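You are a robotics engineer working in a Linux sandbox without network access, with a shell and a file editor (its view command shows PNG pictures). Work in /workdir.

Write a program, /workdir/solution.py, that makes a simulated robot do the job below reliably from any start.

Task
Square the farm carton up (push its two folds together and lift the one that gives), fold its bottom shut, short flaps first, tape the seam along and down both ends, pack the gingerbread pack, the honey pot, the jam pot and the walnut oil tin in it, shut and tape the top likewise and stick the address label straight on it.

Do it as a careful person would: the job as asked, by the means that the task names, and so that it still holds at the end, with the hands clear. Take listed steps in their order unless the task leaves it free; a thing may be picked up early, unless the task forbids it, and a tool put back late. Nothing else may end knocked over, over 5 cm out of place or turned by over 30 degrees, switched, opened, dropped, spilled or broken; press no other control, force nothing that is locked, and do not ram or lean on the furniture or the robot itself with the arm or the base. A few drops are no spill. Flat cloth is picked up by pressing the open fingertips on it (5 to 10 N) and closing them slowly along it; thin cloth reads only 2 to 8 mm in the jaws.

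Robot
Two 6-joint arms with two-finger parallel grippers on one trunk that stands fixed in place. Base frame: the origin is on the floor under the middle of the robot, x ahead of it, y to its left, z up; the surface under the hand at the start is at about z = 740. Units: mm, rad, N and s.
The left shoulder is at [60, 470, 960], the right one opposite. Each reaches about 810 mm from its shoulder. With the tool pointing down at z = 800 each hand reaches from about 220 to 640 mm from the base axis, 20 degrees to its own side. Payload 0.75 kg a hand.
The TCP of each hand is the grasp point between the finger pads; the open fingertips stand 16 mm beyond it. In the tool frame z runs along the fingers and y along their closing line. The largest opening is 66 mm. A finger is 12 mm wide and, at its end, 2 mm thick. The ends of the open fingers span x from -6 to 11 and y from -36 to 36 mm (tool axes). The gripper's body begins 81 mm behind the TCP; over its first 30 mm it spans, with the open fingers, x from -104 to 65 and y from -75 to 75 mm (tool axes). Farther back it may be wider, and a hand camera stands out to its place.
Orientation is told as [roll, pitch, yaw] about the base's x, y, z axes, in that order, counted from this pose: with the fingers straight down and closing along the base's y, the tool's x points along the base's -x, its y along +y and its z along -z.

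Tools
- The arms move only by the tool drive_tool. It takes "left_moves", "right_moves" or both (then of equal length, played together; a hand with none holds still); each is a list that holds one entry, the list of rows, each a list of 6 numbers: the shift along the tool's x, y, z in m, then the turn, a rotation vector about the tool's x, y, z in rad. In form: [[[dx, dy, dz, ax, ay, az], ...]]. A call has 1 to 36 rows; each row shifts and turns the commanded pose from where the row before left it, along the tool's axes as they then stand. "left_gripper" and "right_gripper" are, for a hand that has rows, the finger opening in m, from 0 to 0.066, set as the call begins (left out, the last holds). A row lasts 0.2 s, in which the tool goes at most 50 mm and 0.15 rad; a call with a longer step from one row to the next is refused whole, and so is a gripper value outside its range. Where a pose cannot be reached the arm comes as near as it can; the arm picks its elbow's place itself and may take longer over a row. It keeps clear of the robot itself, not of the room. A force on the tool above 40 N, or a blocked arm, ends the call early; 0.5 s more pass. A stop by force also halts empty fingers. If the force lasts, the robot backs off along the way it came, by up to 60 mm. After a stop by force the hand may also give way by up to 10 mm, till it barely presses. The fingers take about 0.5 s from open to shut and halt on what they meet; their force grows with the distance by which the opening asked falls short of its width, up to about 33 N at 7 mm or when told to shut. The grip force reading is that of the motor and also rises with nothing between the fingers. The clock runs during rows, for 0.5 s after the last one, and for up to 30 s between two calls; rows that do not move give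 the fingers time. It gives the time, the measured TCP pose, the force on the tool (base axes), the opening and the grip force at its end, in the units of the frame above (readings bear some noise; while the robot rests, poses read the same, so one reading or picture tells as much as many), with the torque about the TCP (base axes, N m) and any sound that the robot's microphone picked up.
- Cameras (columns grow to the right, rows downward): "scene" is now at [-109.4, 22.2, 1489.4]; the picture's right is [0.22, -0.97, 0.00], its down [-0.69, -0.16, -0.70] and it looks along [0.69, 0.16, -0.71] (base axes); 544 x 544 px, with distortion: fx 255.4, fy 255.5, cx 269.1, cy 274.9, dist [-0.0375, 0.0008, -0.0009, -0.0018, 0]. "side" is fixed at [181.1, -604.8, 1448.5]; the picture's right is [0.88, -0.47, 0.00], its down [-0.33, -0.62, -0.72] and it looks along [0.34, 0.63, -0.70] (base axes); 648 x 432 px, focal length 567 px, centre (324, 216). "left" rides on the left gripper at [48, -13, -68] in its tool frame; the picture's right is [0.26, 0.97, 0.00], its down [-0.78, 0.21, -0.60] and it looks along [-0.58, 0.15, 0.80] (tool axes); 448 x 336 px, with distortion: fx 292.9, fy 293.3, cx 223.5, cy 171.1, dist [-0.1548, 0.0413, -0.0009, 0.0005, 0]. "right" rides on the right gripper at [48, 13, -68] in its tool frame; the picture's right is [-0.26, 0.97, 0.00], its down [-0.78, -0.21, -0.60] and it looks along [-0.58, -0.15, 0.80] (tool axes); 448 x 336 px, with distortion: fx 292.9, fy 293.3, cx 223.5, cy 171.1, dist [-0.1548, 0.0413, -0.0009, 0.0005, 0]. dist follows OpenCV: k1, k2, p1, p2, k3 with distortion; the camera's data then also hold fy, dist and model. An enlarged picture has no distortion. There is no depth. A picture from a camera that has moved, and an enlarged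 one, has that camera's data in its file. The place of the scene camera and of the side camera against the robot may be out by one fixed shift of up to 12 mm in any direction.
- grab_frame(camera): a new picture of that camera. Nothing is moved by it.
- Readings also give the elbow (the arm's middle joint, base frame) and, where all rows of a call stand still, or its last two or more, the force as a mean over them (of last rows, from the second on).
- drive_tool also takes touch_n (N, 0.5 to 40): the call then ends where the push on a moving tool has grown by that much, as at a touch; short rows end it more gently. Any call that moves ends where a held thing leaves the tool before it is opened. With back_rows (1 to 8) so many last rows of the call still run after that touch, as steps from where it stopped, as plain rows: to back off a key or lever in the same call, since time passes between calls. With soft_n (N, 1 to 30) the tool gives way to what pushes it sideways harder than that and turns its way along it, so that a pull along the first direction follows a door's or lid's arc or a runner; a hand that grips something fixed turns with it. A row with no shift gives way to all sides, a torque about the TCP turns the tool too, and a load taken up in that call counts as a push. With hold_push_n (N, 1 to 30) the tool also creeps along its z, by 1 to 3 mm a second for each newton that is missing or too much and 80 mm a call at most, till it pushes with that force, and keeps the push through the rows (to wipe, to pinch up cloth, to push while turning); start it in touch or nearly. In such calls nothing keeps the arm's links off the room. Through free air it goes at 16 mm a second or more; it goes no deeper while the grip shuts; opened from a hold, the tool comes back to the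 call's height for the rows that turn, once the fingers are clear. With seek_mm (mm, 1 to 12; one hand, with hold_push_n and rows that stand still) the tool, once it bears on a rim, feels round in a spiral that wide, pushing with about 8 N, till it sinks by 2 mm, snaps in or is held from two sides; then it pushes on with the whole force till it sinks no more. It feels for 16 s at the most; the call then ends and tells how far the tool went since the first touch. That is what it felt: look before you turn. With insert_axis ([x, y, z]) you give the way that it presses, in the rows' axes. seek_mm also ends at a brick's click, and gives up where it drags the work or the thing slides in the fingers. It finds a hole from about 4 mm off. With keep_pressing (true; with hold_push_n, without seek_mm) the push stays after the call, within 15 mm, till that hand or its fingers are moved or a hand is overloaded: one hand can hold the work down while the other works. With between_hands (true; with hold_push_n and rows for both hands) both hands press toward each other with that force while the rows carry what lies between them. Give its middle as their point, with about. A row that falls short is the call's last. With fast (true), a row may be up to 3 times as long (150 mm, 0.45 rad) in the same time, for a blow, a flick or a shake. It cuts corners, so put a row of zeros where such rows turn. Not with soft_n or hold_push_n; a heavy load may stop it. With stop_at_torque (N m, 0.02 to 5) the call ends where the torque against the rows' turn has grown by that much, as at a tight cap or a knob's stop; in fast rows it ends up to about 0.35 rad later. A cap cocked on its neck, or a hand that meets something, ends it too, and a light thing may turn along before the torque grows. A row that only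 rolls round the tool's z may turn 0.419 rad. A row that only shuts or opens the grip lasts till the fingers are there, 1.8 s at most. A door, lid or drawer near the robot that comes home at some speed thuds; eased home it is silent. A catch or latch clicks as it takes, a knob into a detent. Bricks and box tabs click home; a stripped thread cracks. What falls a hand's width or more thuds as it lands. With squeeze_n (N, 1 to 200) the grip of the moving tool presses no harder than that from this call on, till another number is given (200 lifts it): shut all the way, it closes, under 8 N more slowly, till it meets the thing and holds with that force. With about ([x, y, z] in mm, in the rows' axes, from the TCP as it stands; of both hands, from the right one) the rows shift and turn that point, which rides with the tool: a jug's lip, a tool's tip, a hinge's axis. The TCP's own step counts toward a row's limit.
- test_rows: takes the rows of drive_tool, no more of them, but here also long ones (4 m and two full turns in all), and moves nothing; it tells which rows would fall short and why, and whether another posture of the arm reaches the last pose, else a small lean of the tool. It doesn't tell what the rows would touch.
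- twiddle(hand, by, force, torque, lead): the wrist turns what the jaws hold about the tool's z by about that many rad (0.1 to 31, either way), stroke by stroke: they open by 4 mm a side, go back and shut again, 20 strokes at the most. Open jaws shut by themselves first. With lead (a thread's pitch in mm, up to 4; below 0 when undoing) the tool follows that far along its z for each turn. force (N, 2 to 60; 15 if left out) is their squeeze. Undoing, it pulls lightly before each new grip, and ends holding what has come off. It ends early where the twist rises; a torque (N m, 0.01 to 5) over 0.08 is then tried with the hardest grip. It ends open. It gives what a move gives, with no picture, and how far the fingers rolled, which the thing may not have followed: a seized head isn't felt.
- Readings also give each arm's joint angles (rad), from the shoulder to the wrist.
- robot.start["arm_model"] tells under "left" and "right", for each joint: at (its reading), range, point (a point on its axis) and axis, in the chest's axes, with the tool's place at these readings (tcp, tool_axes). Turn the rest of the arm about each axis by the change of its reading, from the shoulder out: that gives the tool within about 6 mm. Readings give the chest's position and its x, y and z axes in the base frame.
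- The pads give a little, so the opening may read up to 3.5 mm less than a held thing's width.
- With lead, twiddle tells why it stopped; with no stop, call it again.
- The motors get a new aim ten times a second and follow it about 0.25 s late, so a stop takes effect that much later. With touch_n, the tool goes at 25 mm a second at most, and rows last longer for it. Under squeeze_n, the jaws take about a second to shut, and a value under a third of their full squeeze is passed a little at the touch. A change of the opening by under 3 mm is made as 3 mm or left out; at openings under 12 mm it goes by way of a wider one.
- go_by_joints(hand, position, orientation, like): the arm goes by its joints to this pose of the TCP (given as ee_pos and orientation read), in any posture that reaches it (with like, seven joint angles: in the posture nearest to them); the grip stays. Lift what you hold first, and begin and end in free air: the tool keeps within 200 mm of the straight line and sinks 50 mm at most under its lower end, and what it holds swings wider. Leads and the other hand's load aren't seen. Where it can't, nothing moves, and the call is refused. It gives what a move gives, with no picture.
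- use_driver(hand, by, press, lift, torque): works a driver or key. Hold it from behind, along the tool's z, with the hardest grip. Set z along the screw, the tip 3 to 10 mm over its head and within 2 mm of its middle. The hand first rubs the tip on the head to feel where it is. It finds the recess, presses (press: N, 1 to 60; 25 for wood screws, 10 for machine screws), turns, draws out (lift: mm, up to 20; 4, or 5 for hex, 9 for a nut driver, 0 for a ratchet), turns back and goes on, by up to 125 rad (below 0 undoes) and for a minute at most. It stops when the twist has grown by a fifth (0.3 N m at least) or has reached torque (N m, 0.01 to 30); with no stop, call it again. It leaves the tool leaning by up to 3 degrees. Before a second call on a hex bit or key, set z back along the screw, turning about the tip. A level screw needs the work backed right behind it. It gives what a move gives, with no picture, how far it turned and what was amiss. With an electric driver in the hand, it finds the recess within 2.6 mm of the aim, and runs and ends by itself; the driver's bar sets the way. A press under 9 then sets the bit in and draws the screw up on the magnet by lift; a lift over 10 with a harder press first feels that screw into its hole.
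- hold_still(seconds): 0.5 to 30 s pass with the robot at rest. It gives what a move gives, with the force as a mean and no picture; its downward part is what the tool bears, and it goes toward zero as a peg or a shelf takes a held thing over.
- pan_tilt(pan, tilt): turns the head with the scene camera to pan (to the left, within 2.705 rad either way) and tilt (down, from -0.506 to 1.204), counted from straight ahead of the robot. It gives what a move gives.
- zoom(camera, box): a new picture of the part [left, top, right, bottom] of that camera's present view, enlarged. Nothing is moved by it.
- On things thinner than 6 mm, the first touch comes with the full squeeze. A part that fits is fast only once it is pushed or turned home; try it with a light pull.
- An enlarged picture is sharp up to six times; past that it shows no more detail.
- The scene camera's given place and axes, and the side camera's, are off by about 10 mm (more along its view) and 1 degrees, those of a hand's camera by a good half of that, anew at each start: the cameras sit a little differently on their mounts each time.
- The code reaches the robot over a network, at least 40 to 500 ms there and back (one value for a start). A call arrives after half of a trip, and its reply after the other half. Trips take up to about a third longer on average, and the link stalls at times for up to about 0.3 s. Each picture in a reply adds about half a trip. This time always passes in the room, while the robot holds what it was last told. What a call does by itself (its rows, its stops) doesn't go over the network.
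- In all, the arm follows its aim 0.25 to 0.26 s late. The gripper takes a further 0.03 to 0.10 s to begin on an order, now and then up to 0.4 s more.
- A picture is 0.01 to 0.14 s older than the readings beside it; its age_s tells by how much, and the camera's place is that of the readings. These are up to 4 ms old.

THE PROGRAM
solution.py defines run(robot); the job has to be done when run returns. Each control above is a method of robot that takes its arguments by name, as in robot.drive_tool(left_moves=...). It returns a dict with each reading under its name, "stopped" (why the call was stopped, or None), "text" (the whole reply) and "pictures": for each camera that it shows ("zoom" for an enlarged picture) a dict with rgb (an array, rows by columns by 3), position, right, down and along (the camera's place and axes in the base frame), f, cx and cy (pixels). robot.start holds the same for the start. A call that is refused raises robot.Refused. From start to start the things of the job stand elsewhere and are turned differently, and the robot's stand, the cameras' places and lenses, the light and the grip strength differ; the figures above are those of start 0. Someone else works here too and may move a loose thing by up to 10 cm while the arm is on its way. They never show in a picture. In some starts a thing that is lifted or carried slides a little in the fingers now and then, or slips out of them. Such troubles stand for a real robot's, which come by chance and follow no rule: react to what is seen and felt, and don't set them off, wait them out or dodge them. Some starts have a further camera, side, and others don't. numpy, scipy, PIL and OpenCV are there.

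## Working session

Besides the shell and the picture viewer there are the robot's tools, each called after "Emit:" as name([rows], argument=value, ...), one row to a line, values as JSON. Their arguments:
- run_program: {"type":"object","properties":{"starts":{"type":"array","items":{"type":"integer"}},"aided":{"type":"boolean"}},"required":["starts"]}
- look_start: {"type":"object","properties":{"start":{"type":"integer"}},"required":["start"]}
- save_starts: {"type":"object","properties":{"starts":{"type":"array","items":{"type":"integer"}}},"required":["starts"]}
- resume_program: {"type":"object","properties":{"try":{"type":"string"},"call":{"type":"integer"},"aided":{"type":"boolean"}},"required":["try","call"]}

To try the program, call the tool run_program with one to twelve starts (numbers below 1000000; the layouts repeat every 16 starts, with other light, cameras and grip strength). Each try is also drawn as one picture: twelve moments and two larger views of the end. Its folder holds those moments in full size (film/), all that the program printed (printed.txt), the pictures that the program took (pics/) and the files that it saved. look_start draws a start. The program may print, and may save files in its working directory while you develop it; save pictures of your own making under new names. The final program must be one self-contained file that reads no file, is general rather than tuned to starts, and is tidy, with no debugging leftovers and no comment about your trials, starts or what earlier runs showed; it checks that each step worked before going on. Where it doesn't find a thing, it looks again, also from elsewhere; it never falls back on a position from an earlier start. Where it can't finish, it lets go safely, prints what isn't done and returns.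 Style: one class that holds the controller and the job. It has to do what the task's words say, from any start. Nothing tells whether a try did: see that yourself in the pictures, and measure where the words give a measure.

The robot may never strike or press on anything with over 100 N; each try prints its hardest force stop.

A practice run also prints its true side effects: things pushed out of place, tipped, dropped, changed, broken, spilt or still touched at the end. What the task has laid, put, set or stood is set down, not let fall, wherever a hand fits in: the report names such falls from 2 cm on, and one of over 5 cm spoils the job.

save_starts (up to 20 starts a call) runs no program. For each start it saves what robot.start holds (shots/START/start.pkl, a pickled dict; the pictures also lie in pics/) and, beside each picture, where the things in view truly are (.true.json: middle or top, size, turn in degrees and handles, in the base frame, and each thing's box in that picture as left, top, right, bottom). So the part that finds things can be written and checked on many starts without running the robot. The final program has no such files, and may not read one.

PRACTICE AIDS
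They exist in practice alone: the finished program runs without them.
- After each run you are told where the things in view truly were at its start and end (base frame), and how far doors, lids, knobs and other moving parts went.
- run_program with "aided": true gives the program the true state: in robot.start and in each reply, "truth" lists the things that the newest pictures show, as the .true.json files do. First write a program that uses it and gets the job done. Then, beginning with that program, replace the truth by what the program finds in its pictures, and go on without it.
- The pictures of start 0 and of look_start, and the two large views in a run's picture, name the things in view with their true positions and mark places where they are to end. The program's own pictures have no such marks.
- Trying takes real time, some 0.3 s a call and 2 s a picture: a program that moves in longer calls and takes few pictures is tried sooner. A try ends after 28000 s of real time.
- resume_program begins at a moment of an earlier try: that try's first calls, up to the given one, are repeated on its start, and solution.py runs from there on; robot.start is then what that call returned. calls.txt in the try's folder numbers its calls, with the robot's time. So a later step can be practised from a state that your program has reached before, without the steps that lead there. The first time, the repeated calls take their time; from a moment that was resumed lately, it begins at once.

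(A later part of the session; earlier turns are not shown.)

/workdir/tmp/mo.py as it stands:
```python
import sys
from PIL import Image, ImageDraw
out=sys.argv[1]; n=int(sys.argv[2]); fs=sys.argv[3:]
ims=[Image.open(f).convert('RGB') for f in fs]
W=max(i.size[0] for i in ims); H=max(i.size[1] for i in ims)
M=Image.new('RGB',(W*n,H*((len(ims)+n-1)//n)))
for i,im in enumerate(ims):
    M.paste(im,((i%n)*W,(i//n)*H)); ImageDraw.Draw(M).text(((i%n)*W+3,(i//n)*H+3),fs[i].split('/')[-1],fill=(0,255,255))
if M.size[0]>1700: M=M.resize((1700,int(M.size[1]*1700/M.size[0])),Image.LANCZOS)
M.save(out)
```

```bash
cd /workdir; ls; ls sol dev tmp runs | head -150
```

```text
dev
pics
runs
shots
sol
solution.py
start0
tmp
dev:
b
dry.py
dry2.py
fit.py
fit2.py
fric.py
harness.py
layouts.py
lib.py
mk
vis.py

runs:
002_start8
003_start8
004_start8
005_start8
006_start8
007_start8
008_start12
009_start9
010_start12
011_start7
012_start7
013_start7
014_start12
015_start12
016_start12
017_start12
018_start12
019_start12
020_start12
021_start12
022_start12
023_start12
024_start12
025_start12
026_start12
027_start12
028_start12
029_start12
030_start12
031_start12
032_start12
033_start12
034_start12
035_start12
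036_start1003
036_start12
036_start2005
037_start12
038_start12
039_start12
040_start12
041_start12
042_start12
043_start12
044_start12
045_start12

sol:
a_head.py
m_control.py
p_square.py

tmp:
000_left.png
000_right.png
000_side.png
003_right.png
004_left.png
007_right.png
008_left.png
011_right.png
013_left.png
e.py
e1.py
e2.py
exp.py
hand.py
last.sh
log.pkl
m.png
marks.pkl
mo.py
mont.py
new.py
plat.py
scene.png
side.png
t1.py
```

```bash
cd /workdir; cat sol/a_head.py sol/m_control.py
```

```text
"""Squares up the farm carton, shuts and tapes it, packs it and sticks the label on.

Poses are 4 x 4 matrices in the base frame; lengths are in mm, angles in degrees, joints in rad.
"""
import cv2
import numpy as np
from scipy.optimize import least_squares
from scipy.spatial.transform import Rotation

SIDE = {"left": 1, "right": -1}
OTHER = {"left": "right", "right": "left"}
TABLE = 740.0

# The arm.
UPPER_ARM, FOREARM, HAND, ELBOW_BEND = 305.9, 300.0, 199.8, 0.196
JOINT_LOW = np.array([-3.054, -1.815, 0.035, -3.054, -1.833, -3.054])
JOINT_HIGH = np.array([3.054, 1.222, 3.107, 3.054, 2.199, 3.054])
JOINT_FRICTION = np.array([5.0, 10.5, 9.0, 6.0, 6.5, 5.0]) / 1000       # rad
FRICTION_BY_TORQUE = np.array([0, 1.2, 0, 0, 0, 0]) / 1000              # rad per N m
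SAG_BY_OWN_WEIGHT = np.array([0, 3.2, 1.7, 0, 0, 0]) / 1000             # rad per N m
JOINT_STIFFNESS = np.array([43.0, 265.0, 227.0, 10.2, 37.0, 10.4])      # N m per rad

# The carton: half length and half width between the creases, wall height, flap length.
LONG, WIDE, WALL, FLAP = 110.0, 80.0, 111.0, 80.0


class Failed(Exception):
    """A step of the job could not be done."""


def shift(x=0.0, y=0.0, z=0.0):
    pose = np.eye(4)
    pose[:3, 3] = x, y, z
    return pose


def turn(axis, degrees):
    i, j = {"x": (1, 2), "y": (2, 0), "z": (0, 1)}[axis]
    pose = np.eye(4)
    pose[i, i] = pose[j, j] = np.cos(np.radians(degrees))
    pose[j, i] = np.sin(np.radians(degrees))
    pose[i, j] = -pose[j, i]
    return pose


def place(x, y, z=TABLE, yaw=0.0):
    return shift(x, y, z) @ turn("z", yaw)


def yaw_of(pose):
    return np.degrees(np.arctan2(pose[1, 0], pose[0, 0]))


def wrap(degrees, period=360.0):
    return (degrees + period / 2) % period - period / 2


def sin(degrees):
    return np.sin(np.radians(degrees))


def cos(degrees):
    return np.cos(np.radians(degrees))


def apply(pose, points):
    return np.asarray(points, float) @ pose[:3, :3].T + pose[:3, 3]


def rotation_vector(pose):
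    return Rotation.from_matrix(pose[:3, :3]).as_rotvec()


def blend(a, b, share):
    """The pose that lies by this share of the way from a to b."""
    pose = shift(*(a[:3, 3] + share * (b[:3, 3] - a[:3, 3])))
    pose[:3, :3] = a[:3, :3] @ Rotation.from_rotvec(share * rotation_vector(inv(a) @ b)).as_matrix()
    return pose


inv = np.linalg.inv
DOWN = np.diag([-1.0, 1.0, -1.0, 1.0])      # fingers down, closing along y, TCP at the origin
TIP = DOWN @ shift(z=-16)                   # the same with the fingertips at the origin


def arm_frames(hand, joints):
    """The frames after each of the six joints, and the tool pose."""
    a = np.degrees(joints) * [-SIDE[hand], 1, 1, -SIDE[hand], 1, -SIDE[hand]]
    links = (shift(60, 470 * SIDE[hand], 960), shift(),
             shift(UPPER_ARM * np.sin(ELBOW_BEND), 0, UPPER_ARM * np.cos(ELBOW_BEND)),
             shift(z=FOREARM), shift(), shift())
    frames = [np.eye(4)]
    for link, axis, angle in zip(links, "zyyzyz", a):
        frames.append(frames[-1] @ link @ turn(axis, angle))
    return np.array(frames[1:]), frames[-1] @ shift(z=HAND)


def solve_arm(hand, pose, near, margin=0.04):
    """The joint angles for a tool pose that lie nearest to `near`, or None."""
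    mirror = -SIDE[hand]
    wrist = pose[:3, 3] - HAND * pose[:3, 2] - (60, 470 * SIDE[hand], 960)
    cosine = (wrist @ wrist - UPPER_ARM ** 2 - FOREARM ** 2) / (2 * UPPER_ARM * FOREARM)
    if abs(cosine) > 0.985:
        return None
    bend = np.arccos(cosine)
    lean = (np.arctan2(np.hypot(*wrist[:2]), wrist[2])
            - np.arctan2(FOREARM * np.sin(bend), UPPER_ARM + FOREARM * np.cos(bend)))
    swing = np.arctan2(wrist[1], wrist[0])
    rest = (turn("z", np.degrees(swing)) @ turn("y", np.degrees(lean + bend))).T @ pose
    found = [np.array([mirror * swing, lean - ELBOW_BEND, bend + ELBOW_BEND,
                       mirror * np.arctan2(s * rest[1, 2], s * rest[0, 2]),
                       s * np.arccos(np.clip(rest[2, 2], -1, 1)),
                       mirror * np.arctan2(s * rest[2, 1], -s * rest[2, 0])]) for s in (1, -1)]
    found = [q for q in found if np.all(q > JOINT_LOW + margin) and np.all(q < JOINT_HIGH - margin)]
    return min(found, key=lambda q: np.abs(q - near).sum(), default=None)


def weight_torques(hand, joints, load):
    """The joint torques from the arm's own weight and from a load (kg, place in the tool frame)."""
    frames, tool = arm_frames(hand, joints)
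    points = frames[:, :3, 3]
    axes = np.array([frame[:3, i] * (-SIDE[hand] if i == 2 else 1)
                     for frame, i in zip(frames, (2, 1, 1, 2, 1, 2))])

    def torques(mass, centre, carriers):
        torque = np.sum(axes * np.cross(centre - points, (0, 0, -9.81e-3 * mass)), axis=1)
        return torque * (np.arange(6) < carriers)

    own = (torques(0.79, 0.3 * points[1] + 0.7 * points[2], 2)
           + torques(0.73, 0.38 * points[2] + 0.62 * points[3], 3)
           + torques(0.85, apply(tool, (-10, 0, -105)), 6))
    return own, torques(load[0], apply(tool, load[1]), 6)


NO_LOAD = (0.0, (0, 0, 0))


class CartonPacker:
    """The controller of both arms and the job."""

    def __init__(self, robot):
        self.robot = robot
        self.reading = dict(robot.start)
        self.heard = []
        self.aim = {hand: self.pose(hand) for hand in SIDE}
        self.sent = dict(self.aim)
        self.joints = {hand: self.measured_joints(hand) for hand in SIDE}
        self.heading = {hand: np.zeros(6) for hand in SIDE}
        self.load = {hand: NO_LOAD for hand in SIDE}

    # ---------------------------------------------------------------- moving

    def call(self, control, **arguments):
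        reply = getattr(self.robot, control)(**arguments)
        self.reading.update(reply)
        self.heard += [line for line in reply["text"].splitlines() if line.startswith("heard")]
        return reply

    def pose(self, hand):
        pose = shift(*self.reading[hand + "_ee_pos"])
        pose[:3, :3] = Rotation.from_euler("xyz", self.reading[hand + "_orientation"]).as_matrix()
        return pose @ DOWN

    def measured_joints(self, hand):
        return np.delete(self.reading[hand + "_joint angles"], 2)

    def width(self, hand):
        return self.reading[hand + "_width"]

    def command_for(self, hand, joints, heading):
        """The pose to command so that the soft joints, moving in `heading`, come to `joints`."""
        own, carried = weight_torques(hand, joints, self.load[hand])
        friction = JOINT_FRICTION + FRICTION_BY_TORQUE * np.abs(own + carried)
        sag = SAG_BY_OWN_WEIGHT * own + carried / JOINT_STIFFNESS
        return arm_frames(hand, np.clip(joints + heading * friction - sag, JOINT_LOW, JOINT_HIGH))[1]

    def swing(self, hand, pose, near=None):
        """Goes by the joints through free air, which also makes the commanded pose known."""
        joints = solve_arm(hand, pose, self.joints[hand] if near is None else np.array(near))
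        if joints is None:
            raise Failed(f"the {hand} hand can't reach a pose")
        heading = np.clip((joints - self.joints[hand]) / 0.05, -1, 1)
        sent = self.command_for(hand, joints, heading)
        reply = self.call("go_by_joints", hand=hand, position=sent[:3, 3].tolist(),
                          orientation=Rotation.from_matrix((sent @ DOWN)[:3, :3]).as_euler("xyz").tolist(),
                          like=np.insert(joints, 2, 0).tolist())
        self.aim[hand], self.sent[hand], self.joints[hand], self.heading[hand] = pose, sent, joints, heading
        if reply["stopped"]:
            self.take_measured()
            raise Failed(f"the {hand} hand met something on its way")

    def take_measured(self):
        for hand in SIDE:
            self.aim[hand] = self.sent[hand] = self.pose(hand)
            self.joints[hand] = self.measured_joints(hand)
            self.heading[hand] = np.zeros(6)

    def sample(self, paths, step):
        """Cuts the hands' paths, which are played together, into the poses of single rows."""
        count = max(len(path) for path in paths.values())
        poses = {hand: [self.aim[hand]] for hand in paths}
        for i in range(count):
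            legs = {hand: (poses[hand][-1], path[min(i, len(path) - 1)]) for hand, path in paths.items()}
            rows = max(max(np.linalg.norm(b[:3, 3] - a[:3, 3]) / step,
                           np.linalg.norm(rotation_vector(inv(a) @ b)) / min(0.1, step / 120))
                       for a, b in legs.values())
            rows = max(1, int(np.ceil(rows - 0.01)))
            for hand, (a, b) in legs.items():
                poses[hand] += [blend(a, b, (k + 1) / rows) for k in range(rows)]
        return {hand: samples[1:] for hand, samples in poses.items()}

    def plan_rows(self, hand, poses):
        """For each pose the state that the hand is in once it is there."""
        joints, heading, states = self.joints[hand], self.heading[hand], []
        for pose in poses:
            after = solve_arm(hand, pose, joints)
            if after is None or np.abs(after - joints).max() > 1.2:
                raise Failed(f"the {hand} hand can't reach {pose[:3, 3].round()}")
            heading = np.clip(heading + (after - joints) / 0.004, -1, 1)
            joints = after
            states.append((pose, self.command_for(hand, joints, heading), joints, heading))
        return states

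    def move(self, left=None, right=None, step=30.0, grip=None, wait=0, **options):
        """Moves through a pose or a list of poses, `step` mm a row. False if a force stopped it."""
        paths = {hand: path if isinstance(path, list) else [path]
                 for hand, path in (("left", left), ("right", right)) if path is not None}
        states = {hand: self.plan_rows(hand, poses + poses[-1:] * wait)
                  for hand, poses in self.sample(paths, step).items()}
        rows = {hand: [] for hand in paths}
        for now in zip(*states.values()):
            legs = [(self.sent[hand], state[1]) for hand, state in zip(paths, now)]
            parts = 1 + int(max(max(np.linalg.norm(b[:3, 3] - a[:3, 3]) / 49,
                                    np.linalg.norm(rotation_vector(inv(a) @ b)) / 0.147) for a, b in legs))
            for hand, state, (a, b) in zip(paths, now, legs):
                for k in range(parts):
                    change = inv(blend(a, b, k / parts)) @ blend(a, b, (k + 1) / parts)
                    rows[hand].append([*(change[:3, 3] / 1000).tolist(), *rotation_vector(change).tolist()])
                self.aim[hand], self.sent[hand], self.joints[hand], self.heading[hand] = state
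        options.update({hand + "_gripper": opening / 1000 for hand, opening in (grip or {}).items()})
        for first in range(0, len(next(iter(rows.values()))), 36):
            reply = self.call("drive_tool", **options,
                              **{hand + "_moves": [rows[hand][first:first + 36]] for hand in paths})
            if reply["stopped"] or any("out of reach" in key for key in reply):
                self.take_measured()
                return False
        return True

    def both(self, poses_of, **options):
        """Moves both hands; `poses_of` gives a hand's path from its side, +1 or -1."""
        return self.move(poses_of(1), poses_of(-1), **options)

    def grip(self, wait=3, **openings):
        return self.move(**{hand: self.aim[hand] for hand in openings}, grip=openings, wait=wait)
```

```bash
cd /workdir; cat sol/p_square.py; cat dev/harness.py; cat dev/b; cat tmp/exp.py; cat tmp/last.sh
```

```text
    # ---------------------------------------------------------------- squaring up

    def fold_pose(self, flat, side, y, z, lean):
        """Shut fingers with their tips at (y, z) across the lying carton, leaning outward."""
        return flat @ shift(-10, y, z) @ turn("x", -side * lean) @ TIP

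    def pry_open(self, flat, height):
        """Pushes the two folds together and lifts the right one a little."""
        def left(y, z):
            return self.fold_pose(flat, 1, y, z, 35)

        def right(y, z):
            return self.fold_pose(flat, -1, y, z, 30)

        self.move(left(122, 130), right(-288, 130), grip={"left": 0, "right": 0})
        self.move(left(122, 22), right(-288, 22), step=25)
        self.move(left(122, -10), right(-288, -10), step=8, wait=1)
        z = self.pose("right")[2, 3] - right(-288, 0)[2, 3] + height
        self.move(right=[right(-288, z + 8), right(-282, z)], step=5)
        self.move(right=right(-262, z), step=5)
        self.move(right=right(-238, z), step=3, wait=2)
        self.move(right=[right(-236, z + 15), right(-232, z + 35)], step=4, wait=2)

    def overfold(self, flat):
        """Raises the right fold till the carton is square, then folds it past square and back."""
        def right(angle, inward):
            radius = 2 * WIDE - inward
            return self.fold_pose(flat, -1, -LONG - radius * cos(angle), 3 + radius * sin(angle), 25)

        def left(angle):
            return self.fold_pose(flat, 1, 221 * cos(angle) - LONG, 6 + 221 * sin(angle), min(60, 35 + 0.8 * angle))

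        self.move(right=[right(*at) for at in ((22, 15), (32, 10), (45, 6), (55, 4), (65, 2), (75, 0), (84, 0))], step=8)
        self.move(left=[left(angle) for angle in range(4, 48, 6)], step=7, wait=1)
        self.move(left=[left(angle) for angle in range(40, 9, -6)], step=7)
        self.move(left=shift(y=2, z=-38) @ self.aim["left"], right=shift(y=22) @ self.aim["right"], step=5)
        self.move(right=[shift(y=-4, z=8) @ self.aim["right"], shift(y=-30, z=60) @ self.aim["right"]], step=5)
        self.move(left=[shift(y=30, z=15) @ self.aim["left"], shift(y=70, z=200) @ self.aim["left"]], step=20)

    def stand_up(self, flat, angle, spot):
        """Takes the lying carton by its short bottom flaps and stands it bottom up at `spot`."""
        def pinch(middle, side, back=0.0):
            return middle @ shift(y=side * LONG) @ turn("y", -52) @ DOWN @ shift(z=-back)

        def between_flaps(up):
            return flat @ shift(-113, -up * cos(angle), 3 + up * sin(angle))

        middle = between_flaps(90)
        before = shift(*(between_flaps(125)[:2, 3] - middle[:2, 3])) @ middle
        self.both(lambda s: shift(z=140) @ pinch(before, s, 70), grip={"left": 66, "right": 66})
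        self.both(lambda s: pinch(before, s, 70), step=25)
        self.both(lambda s: pinch(middle, s), step=14)
        self.grip(left=0, right=0)
        way = []
        for pitch in range(0, 91, 10):
            pose = blend(middle, spot @ shift(10), min(1, pitch / 70))
            pose[2, 3] = TABLE + 249 * sin(pitch) + 92 * cos(pitch) + (20 if pitch < 80 else 10)
            way.append(pose @ turn("y", pitch))
        self.both(lambda s: [pinch(pose, s) for pose in way], step=14)
        self.both(lambda s: pinch(spot @ shift(10, 0, 246) @ turn("y", 90), s), step=6)
        self.grip(left=50, right=50)
        self.both(lambda s: spot @ shift(15, s * LONG, 315) @ turn("y", 10) @ DOWN, step=15)

    # ---------------------------------------------------------------- the bottom

    def short_flap_tip(self, rim, side, x, pitch, y, z, lean):
        """Shut fingers at a short flap; `rim` lies in the middle of the opening, the seam along its y."""
        return rim @ shift(x, side * y, z) @ turn("y", pitch) @ turn("x", -side * lean) @ TIP

    def crease_short_flap(self, rim, hand):
        """Folds one short flap in while the other hand holds the near long flap.

        The open tube shears at a light push, so the push acts close to the held wall. The long
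        flap is held leaning outward, or the short one would catch on its edge.
        """
        side, holder = SIDE[hand], OTHER[hand]

        def hold(z):
            return rim @ shift(-WIDE - 2, -side * 62) @ turn("y", -9) @ shift(z=z) @ turn("z", -side * 90) @ DOWN

        def tips(*path):
            return [self.short_flap_tip(rim, side, -61 + max(0, -at[1]), 17, *at) for at in path]

        self.move(**{holder: hold(135), hand: tips((150, 125, 40))}, grip={holder: 50, hand: 0})
        self.move(**{holder: hold(58), hand: tips((140, 68, 40))}, step=15)
        self.grip(**{holder: 0})
        self.move(**{hand: tips((114, 68, 40), (90, 66, 38), (70, 55, 35), (56, 40, 32), (47, 23, 28), (44, 2, 26),
                                (46, -14, 24), (50, -26, 22))}, step=9, wait=1)
        self.move(**{hand: tips((46, 10, 26), (60, 58, 30), (130, 125, 30))}, step=14)
        self.grip(**{holder: 50})
        self.move(**{holder: hold(135)}, step=20)

    def lock_short_flaps(self, rim, far):
        """Folds both short flaps past level, and the far long flap, now at `far`, over them.

        A long flap jams on short flaps that have sprung back, so the right hand keeps both down
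        with its open fingers meanwhile. Afterwards the long flap keeps them down by itself.
        """
        def left(y, z):
            return self.short_flap_tip(rim, 1, 10, -8, y, z, 40)

        def right(y, z, lean, opening=44):
            """The outer fingertip is at (y, z)."""
            return self.short_flap_tip(rim, -1, 10, -8, y, z, lean) @ shift(y=opening / 2 + 2)

        def corner(angle, back=0.0):
            return (rim @ shift(WIDE + 1, 0, 3) @ turn("y", -angle) @ shift(0, LONG - 6, 60)
                    @ turn("x", -72) @ turn("z", 90) @ DOWN @ shift(z=-back))

        self.move(left(130, 125), right(120, 125, 30), grip={"left": 0, "right": 44})
        self.move([left(90, 62), left(70, 28), left(64, 0), left(66, -17)],
                  [right(85, 62, 24), right(62, 30, 18), right(54, 0, 12), right(52, -32, 0)], step=9)
        self.move(right=right(30, -32, 0), step=8)
        self.move(right=right(35, -32, 0, 66), grip={"right": 66}, wait=2)
        self.move(left=[left(75, 10), left(170, 110)], step=15)
        self.move(left=corner(far, 70), grip={"left": 56})
        self.move(left=corner(far), step=14)
        self.grip(left=0)
        self.move(left=[corner(angle) for angle in np.linspace(far, 48, 12)], step=9)
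        self.move(right=[right(12, 20, 8, 20), right(25, 95, 25, 20), right(160, 130, 25, 20)], grip={"right": 20}, step=14)
        self.move(left=[corner(angle) for angle in range(54, 83, 7)], step=9, wait=2)
        self.move(left=[corner(angle) for angle in range(73, 44, -7)], step=12)
        self.grip(left=30)
        self.move(left=corner(45, 70), step=14)

    def turn_by_flap(self, box, spot):
        """Carries the standing carton by its near long flap, so that the seam runs away from the robot."""
        def hold(pose, z):
            return pose @ shift(0, -WIDE - 2, z) @ DOWN

        self.move(left=place(300, 260, 1100) @ DOWN, right=hold(box, 320), grip={"right": 50})
        self.move(right=hold(box, 243), step=15)
        self.grip(right=0)
        self.move(right=[hold(blend(box, spot, k / 10), 262) for k in range(11)] + [hold(spot, 241)], step=14)
        self.grip(right=50)
        self.move(right=hold(spot, 325), step=20)

    def flap_pose(self, top, side, x, angle, radius, gap=0.0, lean=45.0):
        """Shut fingers outside a long flap that is folded in by `angle`."""
        y = WIDE - radius * sin(angle) + gap * cos(angle)
        return top @ shift(x, side * y, radius * cos(angle) + gap * sin(angle)) @ turn("x", -side * lean) @ TIP

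    def shut_long_flaps(self, top):
        self.both(lambda s: self.flap_pose(top, s, -60, 0, 125, 35), grip={"left": 0, "right": 0})
        self.both(lambda s: self.flap_pose(top, s, -60, 0, 62, 30), step=20)
        arc = ((0, 62, 4), (20, 62, 4), (40, 60, 4), (55, 55, 4), (70, 52, 2), (90, 45, -4))
        self.both(lambda s: [self.flap_pose(top, s, -60, *at) for at in arc], step=9)
        self.move(left=[self.flap_pose(top, 1, -60, 90, radius, gap, 52) for radius, gap in ((45, 10), (94, 10), (94, -16))], step=9)
        self.move(right=shift(y=-80, z=90) @ self.aim["right"])


# ===== dev harness =====
import pickle, sys, traceback
np.set_printoptions(precision=2,suppress=True,linewidth=200)
def I(v): return '('+','.join(str(int(round(x))) for x in np.ravel(v))+')'
class Dev(CartonPacker):
    def __init__(s,robot,src=None,mark=None):
        if src:
            s.marks=pickle.load(open(f'/workdir/runs/{src}/marks.pkl','rb')); n,state=s.marks[mark]
            s.marks={k:v for k,v in s.marks.items() if v[0]<=n}
            s.__dict__.update(pickle.loads(state)); s.robot=robot; s.log=[]; pickle.dump(s.marks,open('marks.pkl','wb'))
        else:
            s.n=0; s.seen={}; s.truth={}; s.marks={}; s.log=[]; s.verbose=True
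            super().__init__(robot); s.note(robot.start)
    def note(s,r):
        s.dry=r.get('dry')
        if s.dry: return
        t=r.get('truth')
        if t:
            t=t['things'] if isinstance(t,dict) and 'things' in t else t
            if isinstance(t,dict): t=[x for v in t.values() for x in (v['things'] if isinstance(v,dict) else v)]
            s.seen={x['name']:x for x in t}; s.truth.update(s.seen)
    def call(s,control,**k):
        n=len(s.heard); r=super().call(control,**k); s.n+=1; s.note(r)
        if r.get('stopped'): print(f'  #{s.n} STOPPED',r['stopped'][:110])
        for key in r:
            if 'out of reach' in key: print(f'  #{s.n}',key[:24],r[key][:90])
        if len(s.heard)>n: print(f'  #{s.n}',s.heard[n:])
        return r
    def move(s,left=None,right=None,**k):
        show=k.pop('show',False); ok=super().move(left,right,**k)
        if not ok and 'touch_n' not in k and not getattr(s,'lenient',0):
            for h in SIDE: s.show(h)
            s.look(); s.pic('side') if 'side' in s.robot.start.get('pictures',{}) else 0; raise SystemExit
        for h,x in (('left',left),('right',right)):
            if x is None: continue
            s.log.append((s.n,h,s.joints[h],s.heading[h],s.measured_joints(h),s.sent[h],s.load[h]))
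            if show or s.verbose>1: s.show(h)
        return ok
    def show(s,h):
        p,a=s.pose(h),s.aim[h]
        print(f"#{s.n} {h[0]} p{I(p[:3,3])} e{I(p[:3,3]-a[:3,3])} r{I(np.degrees(rotation_vector(p@inv(a))))} F{I(s.reading[h+'_wrist_force'])} w{s.width(h)}")
    def mark(s,name):
        st={k:v for k,v in s.__dict__.items() if k not in('robot','marks','log')}; st['reading']={k:v for k,v in s.reading.items() if k!='pictures'}
        s.marks[name]=(s.n,pickle.dumps(st)); pickle.dump(s.marks,open('marks.pkl','wb')); pickle.dump(s.log,open('log.pkl','wb'))
        print(f"== {name} call {s.n} t{s.reading['time']:.0f}")
    def pic(s,cam='scene'): return s.call('grab_frame',camera=cam)['pictures'][cam]
    def look(s,tag=''):
        s.pic(); t=s.seen.get('farm carton')
        print('   ',tag,' '.join(f"{''.join(w[0] for w in k.split()[2:4])}={t['now']:.0f}" for k,t in sorted(s.seen.items()) if 'now' in t),t and (I(t['centre']),t['yaw'],t['tilt']))
    def zoomat(s,P,mag=4,cam='scene'):
        pic=s.pic(cam); H,W=pic['rgb'].shape[:2]; d=np.array(P)-pic['position']; z=d@pic['along']
        w,h=W/mag/2,H/mag/2; u=np.clip(pic['cx']+pic['f']*(d@pic['right'])/z,w,W-w); v=np.clip(pic['cy']+pic['f']*(d@pic['down'])/z,h,H-h)
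        return s.call('zoom',camera=cam,box=[int(u-w),int(v-h),int(u+w),int(v+h)])['pictures']['zoom']
    def true_flat(s):
        s.pic(); t=s.truth['farm carton']; w=[v['now'] if 'back' not in k else 180-v['now'] for k,v in s.seen.items() if k.endswith('wall') and 'now' in v]
        if 'farm carton' not in s.seen or not w: print('   truth stale',list(s.seen))
        return place(*t['centre'][:2],TABLE,t['yaw']+90),(w[0] if w else 70)
    def true_box(s,near=0,at=(345,-55)):
        """standing carton: frame on the table, x along the seam"""
        s.pic()
        if s.dry: return place(*(at if near==0 else (312,-18)),TABLE,near)
        c=[np.array(s.seen[k]['centre']) for k in ('farm carton','farm carton back wall') if k in s.seen]
        if len(c)<2: c=[np.array(s.seen[k]['centre']) for k in ('farm carton left wall','farm carton right wall') if k in s.seen]
        if len(c)<2: return place(310,-10,TABLE,near)
        c=(c[0]+c[1])/2; return place(c[0],c[1],TABLE,near+wrap(s.truth['farm carton']['yaw']-near,180))
    def true_thing(s,name):
        t=s.truth[name]; return place(*t['centre'][:2],TABLE,t['yaw'])
    def true_rim(s):
        b=s.true_box(-90); return b@turn('z',90)@shift(z=188)
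#!/bin/bash
# build solution.py = sol parts + harness + experiment from stdin, then dry-run
cat > /workdir/tmp/exp.py; cat /workdir/sol/[a-y]_*.py /workdir/dev/harness.py /workdir/tmp/exp.py > /workdir/solution.py; python3 /workdir/dev/dry2.py $1
def run(robot):
    d=Dev(robot,'043_start12','crease2'); d.verbose=1
    rim=d.true_rim(); print(I(rim[:3,3]),yaw_of(rim))
    if d.dry: rim=place(347,-2,928,0)
    mv=d.move; k0=d.n
    def move(*a,**k):
        r=mv(*a,**k)
        if d.n>k0+7: d.look()
        return r
    d.move=move
    d.lock_short_flaps(rim,0); del d.move; d.zoomat(rim[:3,3],3); d.mark('locked')
    d.swing('left',place(300,260,1100)@DOWN)
    d.turn_by_flap(d.true_box(-90),place(345,-55)); d.look(); d.mark('turned')
#!/bin/bash
# usage: last.sh cols pattern [tail n]
cd /workdir; D=$(ls -d runs/* | sort | tail -1); python3 tmp/mo.py tmp/m.png $1 $(ls $D/pics/*.png | grep -v /000_ | grep -E "$2" | tail -${3:-12}); echo $D
```

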